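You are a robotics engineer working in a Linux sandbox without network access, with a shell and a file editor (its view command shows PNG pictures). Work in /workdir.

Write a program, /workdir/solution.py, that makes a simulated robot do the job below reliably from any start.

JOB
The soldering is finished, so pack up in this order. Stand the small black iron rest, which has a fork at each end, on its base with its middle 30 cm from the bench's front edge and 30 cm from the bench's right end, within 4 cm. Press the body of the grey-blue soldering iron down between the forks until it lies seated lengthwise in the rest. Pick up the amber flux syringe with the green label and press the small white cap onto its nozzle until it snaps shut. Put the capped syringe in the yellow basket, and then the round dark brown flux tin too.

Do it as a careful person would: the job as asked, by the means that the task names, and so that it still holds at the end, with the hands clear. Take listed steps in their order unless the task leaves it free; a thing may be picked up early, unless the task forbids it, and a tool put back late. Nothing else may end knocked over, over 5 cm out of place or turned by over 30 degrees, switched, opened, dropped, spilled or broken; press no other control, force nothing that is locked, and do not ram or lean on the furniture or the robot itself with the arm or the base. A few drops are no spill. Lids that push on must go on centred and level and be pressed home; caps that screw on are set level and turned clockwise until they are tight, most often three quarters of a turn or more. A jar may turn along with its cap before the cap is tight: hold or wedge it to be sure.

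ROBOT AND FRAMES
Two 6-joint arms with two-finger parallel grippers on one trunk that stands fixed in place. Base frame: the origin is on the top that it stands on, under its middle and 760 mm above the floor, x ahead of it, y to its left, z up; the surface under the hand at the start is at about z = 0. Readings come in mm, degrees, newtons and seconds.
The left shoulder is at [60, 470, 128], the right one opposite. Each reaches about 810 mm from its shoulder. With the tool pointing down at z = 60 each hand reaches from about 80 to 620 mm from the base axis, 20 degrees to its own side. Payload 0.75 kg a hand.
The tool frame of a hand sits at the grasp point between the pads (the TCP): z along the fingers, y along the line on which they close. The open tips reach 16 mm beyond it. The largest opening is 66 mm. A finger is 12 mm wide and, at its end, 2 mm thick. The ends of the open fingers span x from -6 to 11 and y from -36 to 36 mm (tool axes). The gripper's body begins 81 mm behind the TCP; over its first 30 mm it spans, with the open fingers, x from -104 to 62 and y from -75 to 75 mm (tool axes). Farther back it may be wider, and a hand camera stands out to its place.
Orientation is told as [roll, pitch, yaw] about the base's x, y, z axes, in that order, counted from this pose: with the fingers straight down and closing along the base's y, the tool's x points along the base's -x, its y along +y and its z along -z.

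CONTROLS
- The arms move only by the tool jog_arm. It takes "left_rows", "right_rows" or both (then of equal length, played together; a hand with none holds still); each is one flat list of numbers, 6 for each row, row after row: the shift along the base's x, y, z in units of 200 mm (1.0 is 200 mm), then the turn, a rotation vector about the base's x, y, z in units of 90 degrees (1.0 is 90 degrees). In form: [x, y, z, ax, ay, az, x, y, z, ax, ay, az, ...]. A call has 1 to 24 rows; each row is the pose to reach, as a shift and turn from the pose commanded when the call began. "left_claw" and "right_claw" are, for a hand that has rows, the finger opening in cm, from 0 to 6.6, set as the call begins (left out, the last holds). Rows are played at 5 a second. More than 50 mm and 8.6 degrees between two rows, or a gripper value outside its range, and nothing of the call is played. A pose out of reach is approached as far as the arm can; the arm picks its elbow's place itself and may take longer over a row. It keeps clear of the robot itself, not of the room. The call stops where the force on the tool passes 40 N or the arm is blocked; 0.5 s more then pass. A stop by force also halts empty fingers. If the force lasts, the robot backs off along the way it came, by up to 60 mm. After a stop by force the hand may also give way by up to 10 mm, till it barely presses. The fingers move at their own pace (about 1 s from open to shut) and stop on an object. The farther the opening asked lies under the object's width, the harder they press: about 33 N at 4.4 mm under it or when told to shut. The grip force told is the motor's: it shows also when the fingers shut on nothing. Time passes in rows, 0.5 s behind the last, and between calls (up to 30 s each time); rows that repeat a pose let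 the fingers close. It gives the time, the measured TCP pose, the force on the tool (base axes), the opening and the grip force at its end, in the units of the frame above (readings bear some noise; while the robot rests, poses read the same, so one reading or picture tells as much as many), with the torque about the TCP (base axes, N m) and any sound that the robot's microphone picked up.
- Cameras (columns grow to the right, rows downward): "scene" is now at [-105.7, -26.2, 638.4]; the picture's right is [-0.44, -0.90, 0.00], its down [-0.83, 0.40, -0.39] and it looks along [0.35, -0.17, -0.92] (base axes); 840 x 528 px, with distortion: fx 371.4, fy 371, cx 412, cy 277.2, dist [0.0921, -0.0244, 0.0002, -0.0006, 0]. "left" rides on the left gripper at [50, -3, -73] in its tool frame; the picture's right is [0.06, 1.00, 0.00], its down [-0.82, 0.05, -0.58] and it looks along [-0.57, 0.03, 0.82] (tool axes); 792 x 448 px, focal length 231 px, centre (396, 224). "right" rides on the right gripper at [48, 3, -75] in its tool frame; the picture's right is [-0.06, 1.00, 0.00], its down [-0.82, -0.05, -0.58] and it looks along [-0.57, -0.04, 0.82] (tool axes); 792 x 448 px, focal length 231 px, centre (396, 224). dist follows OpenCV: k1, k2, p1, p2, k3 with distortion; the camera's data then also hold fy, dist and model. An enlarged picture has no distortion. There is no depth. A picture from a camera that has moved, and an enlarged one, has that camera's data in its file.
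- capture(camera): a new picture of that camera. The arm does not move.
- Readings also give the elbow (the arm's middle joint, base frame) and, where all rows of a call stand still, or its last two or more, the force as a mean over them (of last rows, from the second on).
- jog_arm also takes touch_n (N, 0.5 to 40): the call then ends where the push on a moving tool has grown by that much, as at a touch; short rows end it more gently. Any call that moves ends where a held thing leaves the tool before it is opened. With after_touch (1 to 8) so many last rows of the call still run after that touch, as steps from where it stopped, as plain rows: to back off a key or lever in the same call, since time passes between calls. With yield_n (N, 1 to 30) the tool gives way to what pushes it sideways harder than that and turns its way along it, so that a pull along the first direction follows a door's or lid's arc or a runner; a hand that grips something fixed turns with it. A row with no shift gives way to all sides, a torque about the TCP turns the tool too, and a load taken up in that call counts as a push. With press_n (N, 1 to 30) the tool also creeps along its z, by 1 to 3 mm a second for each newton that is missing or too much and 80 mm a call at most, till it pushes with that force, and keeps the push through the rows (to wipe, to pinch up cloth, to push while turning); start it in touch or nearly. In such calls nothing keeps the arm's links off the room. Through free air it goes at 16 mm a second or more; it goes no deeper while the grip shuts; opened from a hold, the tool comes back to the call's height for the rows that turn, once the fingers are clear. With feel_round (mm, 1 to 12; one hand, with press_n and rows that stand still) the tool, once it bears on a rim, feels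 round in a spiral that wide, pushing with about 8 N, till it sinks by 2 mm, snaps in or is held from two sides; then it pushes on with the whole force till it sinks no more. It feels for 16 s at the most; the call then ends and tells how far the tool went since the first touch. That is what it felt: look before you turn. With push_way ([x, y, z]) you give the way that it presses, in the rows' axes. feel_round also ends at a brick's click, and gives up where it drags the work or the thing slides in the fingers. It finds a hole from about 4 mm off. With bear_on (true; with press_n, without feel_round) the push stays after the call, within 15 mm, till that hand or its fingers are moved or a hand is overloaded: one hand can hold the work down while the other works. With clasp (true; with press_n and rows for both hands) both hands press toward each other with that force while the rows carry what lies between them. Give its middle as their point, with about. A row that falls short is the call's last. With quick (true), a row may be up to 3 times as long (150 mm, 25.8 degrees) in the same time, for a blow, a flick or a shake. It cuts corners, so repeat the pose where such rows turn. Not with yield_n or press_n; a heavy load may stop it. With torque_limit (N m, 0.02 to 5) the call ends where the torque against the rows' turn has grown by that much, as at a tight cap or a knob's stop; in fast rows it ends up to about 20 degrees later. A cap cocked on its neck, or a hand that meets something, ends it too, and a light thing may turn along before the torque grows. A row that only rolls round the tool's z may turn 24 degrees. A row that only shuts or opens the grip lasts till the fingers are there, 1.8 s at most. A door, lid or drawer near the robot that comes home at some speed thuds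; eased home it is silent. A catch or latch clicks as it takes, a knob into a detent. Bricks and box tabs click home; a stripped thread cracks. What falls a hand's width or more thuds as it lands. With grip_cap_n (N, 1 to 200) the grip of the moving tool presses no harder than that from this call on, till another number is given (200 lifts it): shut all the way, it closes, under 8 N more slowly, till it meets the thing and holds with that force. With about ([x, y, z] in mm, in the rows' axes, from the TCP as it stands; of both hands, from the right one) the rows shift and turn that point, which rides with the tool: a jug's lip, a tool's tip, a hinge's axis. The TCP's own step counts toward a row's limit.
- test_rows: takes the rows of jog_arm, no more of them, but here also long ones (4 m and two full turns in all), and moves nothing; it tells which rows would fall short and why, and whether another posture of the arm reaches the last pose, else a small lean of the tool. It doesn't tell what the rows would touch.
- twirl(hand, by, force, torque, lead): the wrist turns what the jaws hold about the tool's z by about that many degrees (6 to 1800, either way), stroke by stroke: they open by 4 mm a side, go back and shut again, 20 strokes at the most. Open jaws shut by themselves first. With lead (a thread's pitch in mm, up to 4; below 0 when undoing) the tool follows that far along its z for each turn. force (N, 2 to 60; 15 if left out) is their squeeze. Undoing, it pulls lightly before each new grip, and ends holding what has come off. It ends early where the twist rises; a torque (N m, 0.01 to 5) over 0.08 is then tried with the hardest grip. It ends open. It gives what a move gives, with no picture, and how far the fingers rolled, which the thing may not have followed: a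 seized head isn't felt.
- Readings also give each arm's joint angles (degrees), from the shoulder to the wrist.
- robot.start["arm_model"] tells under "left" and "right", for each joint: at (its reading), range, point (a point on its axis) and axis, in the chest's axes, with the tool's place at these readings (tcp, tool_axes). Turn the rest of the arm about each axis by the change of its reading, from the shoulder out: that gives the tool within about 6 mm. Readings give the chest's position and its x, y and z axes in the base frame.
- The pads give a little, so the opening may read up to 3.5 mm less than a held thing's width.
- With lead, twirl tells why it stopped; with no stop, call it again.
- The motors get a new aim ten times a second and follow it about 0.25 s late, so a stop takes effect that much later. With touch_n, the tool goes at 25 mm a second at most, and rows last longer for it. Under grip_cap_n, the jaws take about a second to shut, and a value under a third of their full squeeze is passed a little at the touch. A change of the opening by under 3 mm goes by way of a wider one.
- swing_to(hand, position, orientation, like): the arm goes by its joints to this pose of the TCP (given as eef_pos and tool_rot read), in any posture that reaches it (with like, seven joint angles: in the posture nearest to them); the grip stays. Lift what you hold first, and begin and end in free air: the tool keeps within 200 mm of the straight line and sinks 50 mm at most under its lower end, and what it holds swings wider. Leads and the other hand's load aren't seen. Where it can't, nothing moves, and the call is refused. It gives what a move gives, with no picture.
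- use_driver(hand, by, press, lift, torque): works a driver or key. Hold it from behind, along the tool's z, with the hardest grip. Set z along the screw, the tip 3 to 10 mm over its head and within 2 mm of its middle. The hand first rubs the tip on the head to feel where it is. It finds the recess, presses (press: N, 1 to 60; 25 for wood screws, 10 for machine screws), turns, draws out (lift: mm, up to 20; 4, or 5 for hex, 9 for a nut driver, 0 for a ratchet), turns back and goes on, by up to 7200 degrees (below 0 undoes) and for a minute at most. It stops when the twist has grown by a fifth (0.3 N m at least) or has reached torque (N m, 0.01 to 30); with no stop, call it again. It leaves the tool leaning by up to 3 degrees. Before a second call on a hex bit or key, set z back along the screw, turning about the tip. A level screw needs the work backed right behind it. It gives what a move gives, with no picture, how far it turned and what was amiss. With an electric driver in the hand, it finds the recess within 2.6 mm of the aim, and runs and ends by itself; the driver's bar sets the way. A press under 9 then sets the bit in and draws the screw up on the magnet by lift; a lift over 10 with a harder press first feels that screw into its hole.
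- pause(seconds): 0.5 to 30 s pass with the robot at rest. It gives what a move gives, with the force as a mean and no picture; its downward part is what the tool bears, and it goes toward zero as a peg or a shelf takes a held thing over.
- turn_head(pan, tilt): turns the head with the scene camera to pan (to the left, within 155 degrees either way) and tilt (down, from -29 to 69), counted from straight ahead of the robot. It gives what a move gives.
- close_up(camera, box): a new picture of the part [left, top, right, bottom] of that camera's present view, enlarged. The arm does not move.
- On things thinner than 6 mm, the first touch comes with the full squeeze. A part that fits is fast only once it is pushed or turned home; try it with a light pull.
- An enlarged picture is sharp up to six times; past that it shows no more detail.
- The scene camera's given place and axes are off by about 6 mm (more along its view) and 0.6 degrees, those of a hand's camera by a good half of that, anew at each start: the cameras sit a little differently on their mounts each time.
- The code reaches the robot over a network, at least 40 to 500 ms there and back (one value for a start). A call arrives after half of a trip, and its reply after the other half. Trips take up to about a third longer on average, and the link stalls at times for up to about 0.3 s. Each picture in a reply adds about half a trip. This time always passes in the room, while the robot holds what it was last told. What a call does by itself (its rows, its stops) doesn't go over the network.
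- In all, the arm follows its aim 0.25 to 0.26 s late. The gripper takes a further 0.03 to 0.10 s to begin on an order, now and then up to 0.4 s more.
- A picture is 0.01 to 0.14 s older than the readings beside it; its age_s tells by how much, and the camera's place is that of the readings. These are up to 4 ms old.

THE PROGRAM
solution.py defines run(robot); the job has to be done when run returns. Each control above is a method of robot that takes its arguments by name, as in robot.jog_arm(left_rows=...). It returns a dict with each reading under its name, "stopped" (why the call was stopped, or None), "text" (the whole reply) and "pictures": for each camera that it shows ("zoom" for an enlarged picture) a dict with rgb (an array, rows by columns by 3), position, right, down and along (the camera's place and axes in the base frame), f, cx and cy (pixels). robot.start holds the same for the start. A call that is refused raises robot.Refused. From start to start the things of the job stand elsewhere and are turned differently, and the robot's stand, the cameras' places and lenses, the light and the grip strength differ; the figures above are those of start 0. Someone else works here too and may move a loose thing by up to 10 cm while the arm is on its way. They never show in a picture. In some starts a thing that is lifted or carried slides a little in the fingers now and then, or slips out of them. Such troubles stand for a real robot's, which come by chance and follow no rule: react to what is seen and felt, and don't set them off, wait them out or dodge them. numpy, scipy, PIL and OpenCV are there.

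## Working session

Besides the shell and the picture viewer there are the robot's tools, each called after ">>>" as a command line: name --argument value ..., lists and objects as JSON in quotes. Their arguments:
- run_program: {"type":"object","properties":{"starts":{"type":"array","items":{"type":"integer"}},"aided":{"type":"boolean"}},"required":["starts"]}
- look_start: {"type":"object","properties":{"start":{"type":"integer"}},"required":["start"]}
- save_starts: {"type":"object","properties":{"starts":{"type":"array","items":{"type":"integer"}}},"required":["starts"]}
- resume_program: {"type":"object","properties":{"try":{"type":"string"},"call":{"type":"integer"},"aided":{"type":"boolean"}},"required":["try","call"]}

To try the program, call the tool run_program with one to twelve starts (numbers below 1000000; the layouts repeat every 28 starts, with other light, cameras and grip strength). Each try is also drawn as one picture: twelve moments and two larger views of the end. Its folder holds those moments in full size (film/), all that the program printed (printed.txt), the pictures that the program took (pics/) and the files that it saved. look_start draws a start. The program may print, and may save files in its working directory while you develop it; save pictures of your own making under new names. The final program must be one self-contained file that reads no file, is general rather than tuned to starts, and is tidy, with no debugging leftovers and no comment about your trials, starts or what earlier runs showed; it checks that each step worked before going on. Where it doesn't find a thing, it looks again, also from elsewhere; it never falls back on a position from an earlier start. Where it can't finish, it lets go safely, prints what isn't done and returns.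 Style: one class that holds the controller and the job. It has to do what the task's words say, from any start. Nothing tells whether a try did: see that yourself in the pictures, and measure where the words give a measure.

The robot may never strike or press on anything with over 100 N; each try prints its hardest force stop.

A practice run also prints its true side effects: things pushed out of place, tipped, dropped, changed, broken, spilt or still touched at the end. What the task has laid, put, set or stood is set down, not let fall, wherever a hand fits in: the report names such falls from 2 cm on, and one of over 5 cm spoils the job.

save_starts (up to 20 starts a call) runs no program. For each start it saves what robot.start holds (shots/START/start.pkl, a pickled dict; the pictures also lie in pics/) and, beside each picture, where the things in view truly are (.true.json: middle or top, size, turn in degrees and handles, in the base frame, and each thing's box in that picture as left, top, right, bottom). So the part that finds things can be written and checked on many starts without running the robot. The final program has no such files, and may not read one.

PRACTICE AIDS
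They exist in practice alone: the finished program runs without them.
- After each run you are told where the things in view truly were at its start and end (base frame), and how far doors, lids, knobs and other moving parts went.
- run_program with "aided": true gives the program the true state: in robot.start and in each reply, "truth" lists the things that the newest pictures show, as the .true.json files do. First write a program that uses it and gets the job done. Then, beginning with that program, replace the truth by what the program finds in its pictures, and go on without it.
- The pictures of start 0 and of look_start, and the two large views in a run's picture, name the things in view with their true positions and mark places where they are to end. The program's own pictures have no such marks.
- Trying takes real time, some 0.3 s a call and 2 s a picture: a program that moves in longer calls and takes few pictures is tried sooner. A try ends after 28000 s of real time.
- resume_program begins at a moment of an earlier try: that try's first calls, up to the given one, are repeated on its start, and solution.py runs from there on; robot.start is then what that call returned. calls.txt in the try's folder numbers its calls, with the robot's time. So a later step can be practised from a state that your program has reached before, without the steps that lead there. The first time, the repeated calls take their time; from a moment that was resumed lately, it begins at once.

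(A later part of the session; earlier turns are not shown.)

>>> run_program --starts '[28,30,36,43,47,50,52,55]' --aided true

```text
start 28: the program ran to its end; ended at 2171 s after 997 calls; force stops 0; side effects: none; picture: runs/027_start28/film.png
truly, at the start (base frame, mm): soldering iron rest middle [365.0, -118.0, 14.0], turned 167.0 degrees; cordless soldering iron middle [32.0, -224.0, 9.0], turned 97.0 degrees; iron rest top [359.0, -117.0, 18.0], turned 167.0 degrees; flux syringe middle [121.0, -166.0, 9.0], turned -81.0 degrees; yellow basket middle [275.0, 120.0, 47.0], turned -90.0 degrees; burnt flux tin middle [115.0, 11.0, 5.0], turned -12.0 degrees; yellow tester screwdriver middle [408.0, 471.0, 9.0], turned 40.0 degrees; green precision screwdriver middle [475.0, 421.0, 10.0], turned -6.0 degrees; power bank button middle [364.0, -395.0, 19.0], slid to -0.0 (shut 0.0, open 2.0); yellow precision screwdriver middle [471.0, 465.0, 10.0], turned -156.0 degrees; black SIM tray middle [461.0, 480.0, 3.0], turned 118.0 degrees; charging board middle [280.0, -370.0, 3.0], turned -90.0 degrees; thin grey flex strip middle [470.0, 400.0, 3.0], turned -16.0 degrees; blue rear housing middle [426.0, 590.0, 10.0], turned 48.0 degrees; charger power button middle [427.0, -282.0, 25.0], slid to -0.0 (shut 0.0, open 2.0); silver SIM tray middle [512.0, 437.0, 3.0], turned -134.0 degrees
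truly, at the end (base frame, mm): soldering iron rest middle [235.0, -221.0, 14.0], turned 137.0 degrees; cordless soldering iron middle [230.0, -220.0, 27.0], turned 138.0 degrees; iron rest top [230.0, -217.0, 18.0], turned 137.0 degrees; flux syringe middle [117.0, -172.0, 9.0], turned -62.0 degrees; yellow basket middle [275.0, 120.0, 47.0], turned -90.0 degrees; burnt flux tin middle [115.0, 11.0, 5.0], turned -12.0 degrees; soldering iron power button middle [280.0, -265.0, 36.0], slid to -0.0 (shut 0.0, open 2.0); charging board middle [280.0, -370.0, 3.0], turned -90.0 degrees; red opened phone middle [260.0, 300.0, 4.0], turned 0.0 degrees; long tweezers middle [294.0, 196.0, 98.0], turned -92.0 degrees; power bank button middle [364.0, -395.0, 19.0], slid to -0.0 (shut 0.0, open 2.0); yellow tester screwdriver middle [408.0, 471.0, 9.0], turned 40.0 degrees; dark rubber block middle [276.0, 116.0, 101.0], turned -87.0 degrees; charger power button middle [427.0, -282.0, 25.0], slid to -0.0 (shut 0.0, open 2.0); wireless power bank middle [445.0, -370.0, 9.0], turned -90.0 degrees; swab carton middle [282.0, 110.0, 49.0], turned -93.0 degrees
truly, parts that move: power bank button slides from 0 (shut) to 2 (open) mm: -0 at the start, -0 to -0 on the way, -0 at the end; charger power button slides from 0 (shut) to 2 (open) mm: -0 at the start, -0 to -0 on the way, -0 at the end; soldering iron power button slides from 0 (shut) to 2 (open) mm: -0 at the start, -0 to -0 on the way, -0 at the end; hot plate dial turns from -50 (shut) to 50 (open) degrees: -50 at the start, -50 to -50 on the way, -50 at the end; hot plate power button slides from 0 (shut) to 2 (open) mm: -0 at the start, -0 to -0 on the way, -0 at the end; charger lid turns from 0 (shut) to 105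 (open) degrees: -0 at the start, -0 to -0 on the way, -0 at the end
Looking again, because the load of the left hand has slipped
Looking again, because the load of the right hand has slipped
Looking again, because the load of the right hand has slipped
Looking again, because the cap has not snapped on
Looking again, because the cap has not snapped on
Looking again, because the right camera does not see the nozzle
Looking again, because the cap has not snapped on
Looking again, because the cap has not snapped on
Looking again, because the cap has not snapped on
Looking again, because the right hand is held up
Not done: capping the syringe, stowing the syringe, stowing the tin

start 30: the program ran to its end; ended at 1041 s after 540 calls; force stops 0; side effects: none; picture: runs/027_start30/film.png
truly, at the start (base frame, mm): soldering iron rest middle [300.0, -201.0, 14.0], turned 133.0 degrees; repair bench top [294.0, 67.0, 0.0], turned -90.0 degrees; cordless soldering iron middle [62.0, -323.0, 9.0], turned 166.0 degrees; iron rest top [296.0, -197.0, 18.0], turned 133.0 degrees; flux syringe middle [121.0, -216.0, 9.0], turned -81.0 degrees; yellow basket middle [275.0, 70.0, 47.0], turned -90.0 degrees; burnt flux tin middle [4.0, -117.0, 5.0], turned 170.0 degrees; yellow tester screwdriver middle [408.0, 421.0, 9.0], turned 40.0 degrees; blue rear housing middle [426.0, 540.0, 10.0], turned 48.0 degrees; black SIM tray middle [461.0, 430.0, 3.0], turned 118.0 degrees; green precision screwdriver middle [475.0, 371.0, 10.0], turned -6.0 degrees; yellow precision screwdriver middle [471.0, 415.0, 10.0], turned -156.0 degrees; black and silver mid-frame middle [500.0, 519.0, 5.0], turned -26.0 degrees; thin grey flex strip middle [470.0,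 350.0, 3.0], turned -16.0 degrees; olive circuit board middle [454.0, 625.0, 4.0], turned 18.0 degrees; charging board middle [280.0, -420.0, 3.0], turned -90.0 degrees
truly, at the end (base frame, mm): soldering iron rest middle [237.0, -272.0, 14.0], turned 118.0 degrees; repair bench top [294.0, 67.0, 0.0], turned -90.0 degrees; cordless soldering iron middle [232.0, -263.0, 27.0], turned 117.0 degrees; iron rest top [234.0, -266.0, 18.0], turned 118.0 degrees; flux syringe middle [270.0, 131.0, 36.0], turned 158.0 degrees; yellow basket middle [275.0, 70.0, 47.0], turned -90.0 degrees; burnt flux tin middle [285.0, 95.0, 30.0], turned 158.0 degrees; soldering iron power button middle [263.0, -323.0, 36.0], slid to -0.0 (shut 0.0, open 2.0); charging board middle [280.0, -420.0, 3.0], turned -90.0 degrees; red opened phone middle [260.0, 250.0, 4.0], turned 0.0 degrees; power bank button middle [364.0, -445.0, 19.0], slid to -0.0 (shut 0.0, open 2.0); yellow tester screwdriver middle [408.0, 421.0, 9.0], turned 40.0 degrees; syringe cap middle [233.0, 146.0, 65.0], turned 160.0 degrees; long tweezers middle [294.0, 146.0, 98.0], turned -92.0 degrees; charger power button middle [427.0, -332.0, 25.0], slid to -0.0 (shut 0.0, open 2.0); green precision screwdriver middle [475.0, 371.0, 10.0], turned -6.0 degrees
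truly, parts that move: power bank button slides from 0 (shut) to 2 (open) mm: -0 at the start, -0 to -0 on the way, -0 at the end; soldering iron power button slides from 0 (shut) to 2 (open) mm: -0 at the start, -0 to -0 on the way, -0 at the end; hot plate dial turns from -50 (shut) to 50 (open) degrees: -50 at the start, -50 to -50 on the way, -50 at the end; charger power button slides from 0 (shut) to 2 (open) mm: -0 at the start, -0 to -0 on the way, -0 at the end; charger lid turns from 0 (shut) to 105 (open) degrees: -0 at the start, -0 to -0 on the way, -0 at the end; hot plate power button slides from 0 (shut) to 2 (open) mm: -0 at the start, -0 to -0 on the way, -0 at the end; left phone screw turns from 0 (shut) to 1080 (open) degrees: 1080 at the start, 1080 to 1080 on the way, 1080 at the end
Looking again, because the rest is not where it was
Looking again, because the load of the right hand has slipped
Looking again, because the load of the right hand has slipped
Looking again, because the left arm was stopped in row 8 (left hand): the held thing left the tool; the commanded pose is now the measured one
Looking again, because the load of the left hand has slipped
Looking again, because the load of the left hand has slipped
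Looking again, because the load of the right hand has slipped
Looking again, because the load of the right hand has slipped

start 36: the program ran to its end; ended at 1373 s after 634 calls; force stops 0; side effects: none; picture: runs/027_start36/film.png
truly, at the start (base frame, mm): soldering iron rest middle [296.0, -154.0, 14.0], turned 5.0 degrees; cordless soldering iron middle [81.0, -313.0, 9.0], turned -18.0 degrees; iron rest top [302.0, -153.0, 18.0], turned 5.0 degrees; flux syringe middle [121.0, -216.0, 9.0], turned -81.0 degrees; yellow basket middle [275.0, 70.0, 47.0], turned -90.0 degrees; burnt flux tin middle [130.0, -64.0, 5.0], turned 16.0 degrees; yellow tester screwdriver middle [408.0, 421.0, 9.0], turned 40.0 degrees; blue rear housing middle [426.0, 540.0, 10.0], turned 48.0 degrees; charger power button middle [427.0, -332.0, 25.0], slid to -0.0 (shut 0.0, open 2.0); black SIM tray middle [461.0, 430.0, 3.0], turned 118.0 degrees; yellow precision screwdriver middle [471.0, 415.0, 10.0], turned -156.0 degrees; power bank button middle [364.0, -445.0, 19.0], slid to -0.0 (shut 0.0, open 2.0); green precision screwdriver middle [475.0, 371.0, 10.0], turned -6.0 degrees; charging board middle [280.0, -420.0, 3.0], turned -90.0 degrees; black and silver mid-frame middle [500.0, 519.0, 5.0], turned -26.0 degrees; charger lid middle [486.0, -299.0, 33.0], turned to -0.0 degrees (shut 0.0, open 105.0)
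truly, at the end (base frame, mm): soldering iron rest middle [237.0, -271.0, 14.0], turned 15.0 degrees; cordless soldering iron middle [245.0, -270.0, 27.0], turned 15.0 degrees; iron rest top [243.0, -270.0, 18.0], turned 15.0 degrees; flux syringe middle [166.0, -169.0, 9.0], turned -44.0 degrees; yellow basket middle [275.0, 70.0, 47.0], turned -90.0 degrees; burnt flux tin middle [130.0, -64.0, 5.0], turned 16.0 degrees; soldering iron power button middle [180.0, -287.0, 36.0], slid to -0.0 (shut 0.0, open 2.0); charging board middle [280.0, -420.0, 3.0], turned -90.0 degrees; red opened phone middle [260.0, 250.0, 4.0], turned 0.0 degrees; power bank button middle [364.0, -445.0, 19.0], slid to -0.0 (shut 0.0, open 2.0); yellow tester screwdriver middle [408.0, 421.0, 9.0], turned 40.0 degrees; long tweezers middle [294.0, 146.0, 98.0], turned -92.0 degrees; charger power button middle [427.0, -332.0, 25.0], slid to -0.0 (shut 0.0, open 2.0); green precision screwdriver middle [475.0, 371.0, 10.0], turned -6.0 degrees; wireless power bank middle [445.0, -420.0, 9.0], turned -90.0 degrees; syringe cap middle [14.0, -270.0, 6.0], turned -149.0 degrees
truly, parts that move: charger power button slides from 0 (shut) to 2 (open) mm: -0 at the start, -0 to -0 on the way, -0 at the end; power bank button slides from 0 (shut) to 2 (open) mm: -0 at the start, -0 to -0 on the way, -0 at the end; charger lid turns from 0 (shut) to 105 (open) degrees: -0 at the start, -0 to -0 on the way, -0 at the end; soldering iron power button slides from 0 (shut) to 2 (open) mm: -0 at the start, -0 to -0 on the way, -0 at the end; hot plate dial turns from -50 (shut) to 50 (open) degrees: -50 at the start, -50 to -50 on the way, -50 at the end; hot plate power button slides from 0 (shut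) to 2 (open) mm: -0 at the start, -0 to -0 on the way, -0 at the end
Looking again, because the right arm was stopped in row 10 (right hand): the held thing left the tool; the commanded pose is now the measured one
Looking again, because the load of the right hand has slipped
Looking again, because the load of the right hand has slipped
Looking again, because the load of the left hand has slipped
Looking again, because the right arm was stopped in row 1 (left hand): the held thing left the tool; the commanded pose is now the measured one
Looking again, because the left arm was stopped in row 7 (left hand): the held thing left the tool; the commanded pose is now the measured one
Looking again, because the cap has not snapped on
Looking again, because the load of the left hand has slipped
Looking again, because the left arm was stopped in row 8 (left hand): the held thing left the tool; the commanded pose is now the measured one
Looking again, because the cap has not snapped on
Not done: capping the syringe, stowing the syringe, stowing the tin

start 43: the program ran to its end; ended at 1087 s after 530 calls; force stops 0; side effects: none; picture: runs/027_start43/film.png
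truly, at the start (base frame, mm): soldering iron rest middle [361.0, -247.0, 14.0], turned -77.0 degrees; repair bench top [294.0, 67.0, 0.0], turned -90.0 degrees; cordless soldering iron middle [33.0, -293.0, 9.0], turned -86.0 degrees; iron rest top [362.0, -253.0, 18.0], turned -77.0 degrees; flux syringe middle [121.0, -216.0, 9.0], turned -81.0 degrees; yellow basket middle [275.0, 70.0, 47.0], turned -90.0 degrees; burnt flux tin middle [115.0, -45.0, 5.0], turned 68.0 degrees; power bank button middle [364.0, -445.0, 19.0], slid to -0.0 (shut 0.0, open 2.0); charging board middle [280.0, -420.0, 3.0], turned -90.0 degrees; yellow tester screwdriver middle [408.0, 421.0, 9.0], turned 40.0 degrees; blue rear housing middle [426.0, 540.0, 10.0], turned 48.0 degrees; wireless power bank middle [445.0, -420.0, 9.0], turned -90.0 degrees; charger power button middle [427.0, -332.0, 25.0], slid to -0.0 (shut 0.0, open 2.0); black SIM tray middle [461.0, 430.0, 3.0], turned 118.0 degrees; green precision screwdriver middle [475.0, 371.0, 10.0], turned -6.0 degrees; yellow precision screwdriver middle [471.0, 415.0, 10.0], turned -156.0 degrees
truly, at the end (base frame, mm): soldering iron rest middle [238.0, -270.0, 14.0], turned -77.0 degrees; repair bench top [294.0, 67.0, 0.0], turned -90.0 degrees; cordless soldering iron middle [239.0, -281.0, 27.0], turned -77.0 degrees; iron rest top [239.0, -276.0, 18.0], turned -77.0 degrees; flux syringe middle [270.0, 96.0, 20.0], turned -1.0 degrees; yellow basket middle [274.0, 70.0, 47.0], turned -90.0 degrees; burnt flux tin middle [278.0, 140.0, 29.0], turned -152.0 degrees; charging board middle [280.0, -420.0, 3.0], turned -90.0 degrees; soldering iron power button middle [224.0, -215.0, 36.0], slid to -0.0 (shut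 0.0, open 2.0); red opened phone middle [260.0, 250.0, 4.0], turned 0.0 degrees; power bank button middle [364.0, -445.0, 19.0], slid to -0.0 (shut 0.0, open 2.0); yellow tester screwdriver middle [408.0, 421.0, 9.0], turned 40.0 degrees; long tweezers middle [294.0, 146.0, 98.0], turned -92.0 degrees; charger power button middle [427.0, -332.0, 25.0], slid to -0.0 (shut 0.0, open 2.0); wireless power bank middle [445.0, -420.0, 9.0], turned -90.0 degrees; green precision screwdriver middle [475.0, 371.0, 10.0], turned -6.0 degrees
truly, parts that move: power bank button slides from 0 (shut) to 2 (open) mm: -0 at the start, -0 to -0 on the way, -0 at the end; charger power button slides from 0 (shut) to 2 (open) mm: -0 at the start, -0 to -0 on the way, -0 at the end; charger lid turns from 0 (shut) to 105 (open) degrees: -0 at the start, -0 to -0 on the way, -0 at the end; soldering iron power button slides from 0 (shut) to 2 (open) mm: -0 at the start, -0 to -0 on the way, -0 at the end; hot plate dial turns from -50 (shut) to 50 (open) degrees: -50 at the start, -50 to -50 on the way, -50 at the end; hot plate power button slides from 0 (shut) to 2 (open) mm: -0 at the start, -0 to -0 on the way, -0 at the end; left phone screw turns from 0 (shut) to 1080 (open) degrees: 1080 at the start, 1080 to 1080 on the way, 1080 at the end
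Looking again, because the load of the right hand has slipped
Looking again, because the load of the right hand has slipped
Looking again, because the load of the left hand has slipped
Looking again, because the load of the left hand has slipped
Looking again, because the tin is not where it was
Looking again, because the load of the right hand has slipped
Looking again, because the load of the right hand has slipped

start 47: the program ran to its end; ended at 789 s after 383 calls; force stops 1, the hardest at 40 N; side effects: none; picture: runs/027_start47/film.png
truly, at the start (base frame, mm): soldering iron rest middle [302.0, -125.0, 14.0], turned 67.0 degrees; cordless soldering iron middle [110.0, -303.0, 9.0], turned -90.0 degrees; iron rest top [304.0, -119.0, 18.0], turned 67.0 degrees; flux syringe middle [121.0, -166.0, 9.0], turned -81.0 degrees; yellow basket middle [275.0, 120.0, 47.0], turned -90.0 degrees; burnt flux tin middle [2.0, -105.0, 5.0], turned 147.0 degrees; yellow tester screwdriver middle [408.0, 471.0, 9.0], turned 40.0 degrees; green precision screwdriver middle [475.0, 421.0, 10.0], turned -6.0 degrees; charging board middle [280.0, -370.0, 3.0], turned -90.0 degrees; yellow precision screwdriver middle [471.0, 465.0, 10.0], turned -156.0 degrees; black SIM tray middle [461.0, 480.0, 3.0], turned 118.0 degrees; power bank button middle [364.0, -395.0, 19.0], slid to -0.0 (shut 0.0, open 2.0); thin grey flex strip middle [470.0, 400.0, 3.0], turned -16.0 degrees; blue rear housing middle [426.0, 590.0, 10.0], turned 48.0 degrees; silver SIM tray middle [512.0, 437.0, 3.0], turned -134.0 degrees; blue repair mat middle [499.0, 473.0, 5.0], turned -90.0 degrees
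truly, at the end (base frame, mm): soldering iron rest middle [241.0, -217.0, 14.0], turned 68.0 degrees; repair bench top [294.0, 117.0, 0.0], turned -90.0 degrees; cordless soldering iron middle [242.0, -212.0, 27.0], turned 69.0 degrees; iron rest top [243.0, -212.0, 18.0], turned 68.0 degrees; flux syringe middle [91.0, -139.0, 43.0], turned -123.0 degrees; yellow basket middle [275.0, 120.0, 47.0], turned -90.0 degrees; burnt flux tin middle [2.0, -105.0, 5.0], turned 147.0 degrees; soldering iron power button middle [218.0, -274.0, 36.0], slid to -0.0 (shut 0.0, open 2.0); syringe cap middle [213.0, -371.0, 6.0], turned -16.0 degrees; red opened phone middle [260.0, 300.0, 4.0], turned 0.0 degrees; charging board middle [280.0, -370.0, 3.0], turned -90.0 degrees; long tweezers middle [294.0, 196.0, 98.0], turned -92.0 degrees; power bank button middle [364.0, -395.0, 19.0], slid to -0.0 (shut 0.0, open 2.0); yellow tester screwdriver middle [408.0, 471.0, 9.0], turned 40.0 degrees; dark rubber block middle [276.0, 116.0, 101.0], turned -87.0 degrees; blue pry tool middle [255.0, 144.0, 9.0], turned -90.0 degrees
truly, parts that move: power bank button slides from 0 (shut) to 2 (open) mm: -0 at the start, -0 to -0 on the way, -0 at the end; soldering iron power button slides from 0 (shut) to 2 (open) mm: -0 at the start, -0 to -0 on the way, -0 at the end; hot plate dial turns from -50 (shut) to 50 (open) degrees: -50 at the start, -50 to -50 on the way, -50 at the end; hot plate power button slides from 0 (shut) to 2 (open) mm: -0 at the start, -0 to -0 on the way, -0 at the end; charger power button slides from 0 (shut) to 2 (open) mm: -0 at the start, -0 to -0 on the way, -0 at the end; charger lid turns from 0 (shut) to 105 (open) degrees: -0 at the start, -0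 to -0 on the way, -0 at the end; left phone screw turns from 0 (shut) to 1080 (open) degrees: 1080 at the start, 1080 to 1080 on the way, 1080 at the end
Looking again, because the rest is not where it was
Looking again, because the right arm was stopped in row 7 (right hand): the force on the tool passed its limit at 40 N (the readings are from after the stop); the commanded pose is now the measured one
Looking again, because the load of the left hand has slipped
Looking again, because the load of the right hand has slipped
Looking again, because the syringe cannot be found
Looking again, because the syringe cannot be found
Looking again, because the syringe cannot be found
Looking again, because the syringe cannot be found
Looking again, because the syringe cannot be found
Looking again, because the syringe cannot be found
Not done: capping the syringe, stowing the syringe, stowing the tin

start 50: the program ran to its end; ended at 2726 s after 1033 calls; force stops 0; side effects: none; picture: runs/027_start50/film.png
truly, at the start (base frame, mm): soldering iron rest middle [359.0, -136.0, 14.0], turned 21.0 degrees; repair bench top [294.0, 118.0, 0.0], turned -90.0 degrees; cordless soldering iron middle [5.0, -213.0, 9.0], turned 118.0 degrees; iron rest top [365.0, -134.0, 18.0], turned 21.0 degrees; flux syringe middle [121.0, -166.0, 9.0], turned -81.0 degrees; yellow basket middle [274.0, 120.0, 47.0], turned -90.0 degrees; burnt flux tin middle [96.0, 23.0, 5.0], turned -73.0 degrees; yellow tester screwdriver middle [408.0, 471.0, 9.0], turned 40.0 degrees; charger power button middle [427.0, -282.0, 25.0], slid to -0.0 (shut 0.0, open 2.0); green precision screwdriver middle [475.0, 421.0, 10.0], turned -6.0 degrees; power bank button middle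 [364.0, -395.0, 19.0], slid to -0.0 (shut 0.0, open 2.0); yellow precision screwdriver middle [471.0, 465.0, 10.0], turned -156.0 degrees; black SIM tray middle [461.0, 480.0, 3.0], turned 118.0 degrees; charging board middle [280.0, -370.0, 3.0], turned -90.0 degrees; thin grey flex strip middle [470.0, 400.0, 3.0], turned -16.0 degrees; blue rear housing middle [426.0, 590.0, 10.0], turned 48.0 degrees
truly, at the end (base frame, mm): soldering iron rest middle [232.0, -218.0, 14.0], turned 21.0 degrees; cordless soldering iron middle [241.0, -215.0, 27.0], turned 21.0 degrees; iron rest top [238.0, -216.0, 18.0], turned 21.0 degrees; flux syringe middle [163.0, -169.0, 9.0], turned -120.0 degrees; yellow basket middle [274.0, 120.0, 47.0], turned -90.0 degrees; burnt flux tin middle [96.0, 23.0, 5.0], turned -73.0 degrees; charging board middle [280.0, -370.0, 3.0], turned -90.0 degrees; soldering iron power button middle [177.0, -239.0, 36.0], slid to -0.0 (shut 0.0, open 2.0); red opened phone middle [260.0, 300.0, 4.0], turned 0.0 degrees; long tweezers middle [294.0, 196.0, 98.0], turned -92.0 degrees; power bank button middle [364.0, -395.0, 19.0], slid to -0.0 (shut 0.0, open 2.0); yellow tester screwdriver middle [408.0, 471.0, 9.0], turned 40.0 degrees; dark rubber block middle [276.0, 116.0, 101.0], turned -87.0 degrees; charger power button middle [427.0, -282.0, 25.0], slid to -0.0 (shut 0.0, open 2.0); wireless power bank middle [445.0, -370.0, 9.0], turned -90.0 degrees; swab carton middle [282.0, 110.0, 49.0], turned -93.0 degrees
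truly, parts that move: charger power button slides from 0 (shut) to 2 (open) mm: -0 at the start, -0 to -0 on the way, -0 at the end; power bank button slides from 0 (shut) to 2 (open) mm: -0 at the start, -0 to -0 on the way, -0 at the end; charger lid turns from 0 (shut) to 105 (open) degrees: -0 at the start, -0 to -0 on the way, -0 at the end; soldering iron power button slides from 0 (shut) to 2 (open) mm: -0 at the start, -0 to -0 on the way, -0 at the end; hot plate dial turns from -50 (shut) to 50 (open) degrees: -50 at the start, -50 to -50 on the way, -50 at the end; hot plate power button slides from 0 (shut) to 2 (open) mm: -0 at the start, -0 to -0 on the way, -0 at the end; left phone screw turns from 0 (shut) to 1080 (open) degrees: 1080 at the start, 1080 to 1080 on the way, 1080 at the end
Looking again, because the load of the right hand has slipped
Looking again, because the load of the right hand has slipped
Looking again, because the load of the left hand has slipped
Looking again, because the cap has not snapped on
Looking again, because the cap has not snapped on
Looking again, because the cap has not snapped on
Looking again, because the cap has not snapped on
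Looking again, because the left arm was stopped in row 8 (left hand): the held thing left the tool; the commanded pose is now the measured one
Looking again, because the cap has not snapped on
Looking again, because the cap has not snapped on
Not done: capping the syringe, stowing the syringe, stowing the tin

start 52: the program ran to its end; ended at 915 s after 444 calls; force stops 0; side effects: none; picture: runs/027_start52/film.png
truly, at the start (base frame, mm): soldering iron rest middle [317.0, -252.0, 14.0], turned -52.0 degrees; cordless soldering iron middle [-4.0, -288.0, 9.0], turned 88.0 degrees; iron rest top [321.0, -257.0, 18.0], turned -52.0 degrees; flux syringe middle [121.0, -216.0, 9.0], turned -81.0 degrees; yellow basket middle [274.0, 70.0, 47.0], turned -90.0 degrees; burnt flux tin middle [88.0, -126.0, 5.0], turned -166.0 degrees; power bank button middle [364.0, -445.0, 19.0], slid to -0.0 (shut 0.0, open 2.0); yellow tester screwdriver middle [408.0, 421.0, 9.0], turned 40.0 degrees; blue rear housing middle [426.0, 540.0, 10.0], turned 48.0 degrees; black SIM tray middle [461.0, 430.0, 3.0], turned 118.0 degrees; yellow precision screwdriver middle [471.0, 415.0, 10.0], turned -156.0 degrees; charger power button middle [427.0, -332.0, 25.0], slid to -0.0 (shut 0.0, open 2.0); wireless power bank middle [445.0, -420.0, 9.0], turned -90.0 degrees; green precision screwdriver middle [475.0, 371.0, 10.0], turned -6.0 degrees; charging board middle [280.0, -420.0, 3.0], turned -90.0 degrees; black and silver mid-frame middle [499.0, 519.0, 5.0], turned -26.0 degrees
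truly, at the end (base frame, mm): soldering iron rest middle [233.0, -273.0, 14.0], turned -53.0 degrees; repair bench top [294.0, 68.0, 0.0], turned -90.0 degrees; cordless soldering iron middle [235.0, -279.0, 27.0], turned -54.0 degrees; iron rest top [237.0, -277.0, 18.0], turned -53.0 degrees; flux syringe middle [189.0, -147.0, 9.0], turned -35.0 degrees; yellow basket middle [274.0, 70.0, 47.0], turned -90.0 degrees; burnt flux tin middle [88.0, -126.0, 5.0], turned -166.0 degrees; syringe cap middle [190.0, -322.0, 6.0], turned -29.0 degrees; charging board middle [280.0, -420.0, 3.0], turned -90.0 degrees; soldering iron power button middle [195.0, -225.0, 36.0], slid to -0.0 (shut 0.0, open 2.0); red opened phone middle [260.0, 250.0, 4.0], turned 0.0 degrees; power bank button middle [364.0, -445.0, 19.0], slid to -0.0 (shut 0.0, open 2.0); yellow tester screwdriver middle [408.0, 421.0, 9.0], turned 40.0 degrees; long tweezers middle [294.0, 146.0, 98.0], turned -92.0 degrees; charger power button middle [427.0, -332.0, 25.0], slid to -0.0 (shut 0.0, open 2.0); wireless power bank middle [445.0, -420.0, 9.0], turned -90.0 degrees
truly, parts that move: power bank button slides from 0 (shut) to 2 (open) mm: -0 at the start, -0 to -0 on the way, -0 at the end; charger power button slides from 0 (shut) to 2 (open) mm: -0 at the start, -0 to -0 on the way, -0 at the end; soldering iron power button slides from 0 (shut) to 2 (open) mm: -0 at the start, -0 to -0 on the way, -0 at the end; charger lid turns from 0 (shut) to 105 (open) degrees: -0 at the start, -0 to -0 on the way, -0 at the end; hot plate dial turns from -50 (shut) to 50 (open) degrees: -50 at the start, -50 to -50 on the way, -50 at the end
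Looking again, because the load of the right hand has slipped
Looking again, because the load of the right hand has slipped
Looking again, because the cap is not where it was
Looking again, because the cap is not where it was
Looking again, because the cap is not where it was
Looking again, because the cap is not where it was
Looking again, because the load of the left hand has slipped
Looking again, because the cap cannot be found
Looking again, because the cap cannot be found
Looking again, because the cap cannot be found
Not done: capping the syringe, stowing the syringe, stowing the tin

start 55: the program ran to its end; ended at 937 s after 455 calls; force stops 0; side effects: none; picture: runs/027_start55/film.png
truly, at the start (base frame, mm): soldering iron rest middle [311.0, -137.0, 14.0], turned -74.0 degrees; cordless soldering iron middle [24.0, -286.0, 9.0], turned -84.0 degrees; iron rest top [313.0, -143.0, 18.0], turned -74.0 degrees; flux syringe middle [121.0, -166.0, 9.0], turned -81.0 degrees; yellow basket middle [274.0, 120.0, 47.0], turned -90.0 degrees; burnt flux tin middle [147.0, -69.0, 5.0], turned -67.0 degrees; power bank button middle [364.0, -395.0, 19.0], slid to -0.0 (shut 0.0, open 2.0); yellow tester screwdriver middle [408.0, 471.0, 9.0], turned 40.0 degrees; green precision screwdriver middle [475.0, 421.0, 10.0], turned -6.0 degrees; yellow precision screwdriver middle [471.0, 465.0, 10.0], turned -156.0 degrees; black SIM tray middle [461.0, 480.0, 3.0], turned 118.0 degrees; charging board middle [280.0, -370.0, 3.0], turned -90.0 degrees; thin grey flex strip middle [470.0, 400.0, 3.0], turned -16.0 degrees; blue rear housing middle [426.0, 590.0, 10.0], turned 48.0 degrees; silver SIM tray middle [512.0, 438.0,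 3.0], turned -134.0 degrees; wireless power bank middle [445.0, -370.0, 9.0], turned -90.0 degrees
truly, at the end (base frame, mm): soldering iron rest middle [237.0, -223.0, 14.0], turned -73.0 degrees; repair bench top [294.0, 118.0, 0.0], turned -90.0 degrees; cordless soldering iron middle [240.0, -232.0, 27.0], turned -72.0 degrees; iron rest top [238.0, -228.0, 18.0], turned -73.0 degrees; flux syringe middle [257.0, 152.0, 45.0], turned 101.0 degrees; yellow basket middle [273.0, 122.0, 47.0], turned -89.0 degrees; burnt flux tin middle [276.0, 195.0, 30.0], turned 174.0 degrees; charging board middle [280.0, -370.0, 3.0], turned -90.0 degrees; red opened phone middle [260.0, 300.0, 4.0], turned 0.0 degrees; long tweezers middle [292.0, 198.0, 98.0], turned -91.0 degrees; syringe cap middle [227.0, 150.0, 83.0], turned 90.0 degrees; soldering iron power button middle [220.0, -168.0, 36.0], slid to -0.0 (shut 0.0, open 2.0); yellow tester screwdriver middle [408.0, 471.0, 9.0], turned 40.0 degrees; dark rubber block middle [275.0, 117.0, 101.0], turned -86.0 degrees; charger power button middle [427.0, -282.0, 25.0], slid to -0.0 (shut 0.0, open 2.0); blue pry tool middle [253.0, 145.0, 9.0], turned -88.0 degrees
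truly, parts that move: power bank button slides from 0 (shut) to 2 (open) mm: -0 at the start, -0 to -0 on the way, -0 at the end; charger power button slides from 0 (shut) to 2 (open) mm: -0 at the start, -0 to -0 on the way, -0 at the end; soldering iron power button slides from 0 (shut) to 2 (open) mm: -0 at the start, -0 to -0 on the way, -0 at the end; hot plate dial turns from -50 (shut) to 50 (open) degrees: -50 at the start, -50 to -50 on the way, -50 at the end; charger lid turns from 0 (shut) to 105 (open) degrees: -0 at the start, -0 to -0 on the way, -0 at the end; hot plate power button slides from 0 (shut) to 2 (open) mm: -0 at the start, -0 to -0 on the way, -0 at the end; left phone screw turns from 0 (shut) to 1080 (open) degrees: 1080 at the start, 1080 to 1080 on the way, 1080 at the end
Looking again, because the load of the right hand has slipped
Looking again, because the load of the right hand has slipped
Looking again, because the load of the left hand has slipped
Looking again, because the load of the left hand has slipped
Looking again, because the load of the right hand has slipped
Looking again, because the load of the right hand has slipped
```

```bash
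cd /workdir && wc -l src/*.py && ls runs | tail -20 && mkdir -p old/src_g && cp src/*.py old/src_g/
```

```text
  121 src/p0.py
  210 src/p1.py
  280 src/p2.py
  167 src/p3.py
  234 src/p4.py
  190 src/p5.py
  313 src/p6.py
    4 src/p7.py
 1519 total
025_start64
025_start71
025_start73
025_start75
025_start76
025_start77
025_start78
025_start79
025_start80
025_start81
025_start83
026_start79
027_start28
027_start30
027_start36
027_start43
027_start47
027_start50
027_start52
027_start55
```

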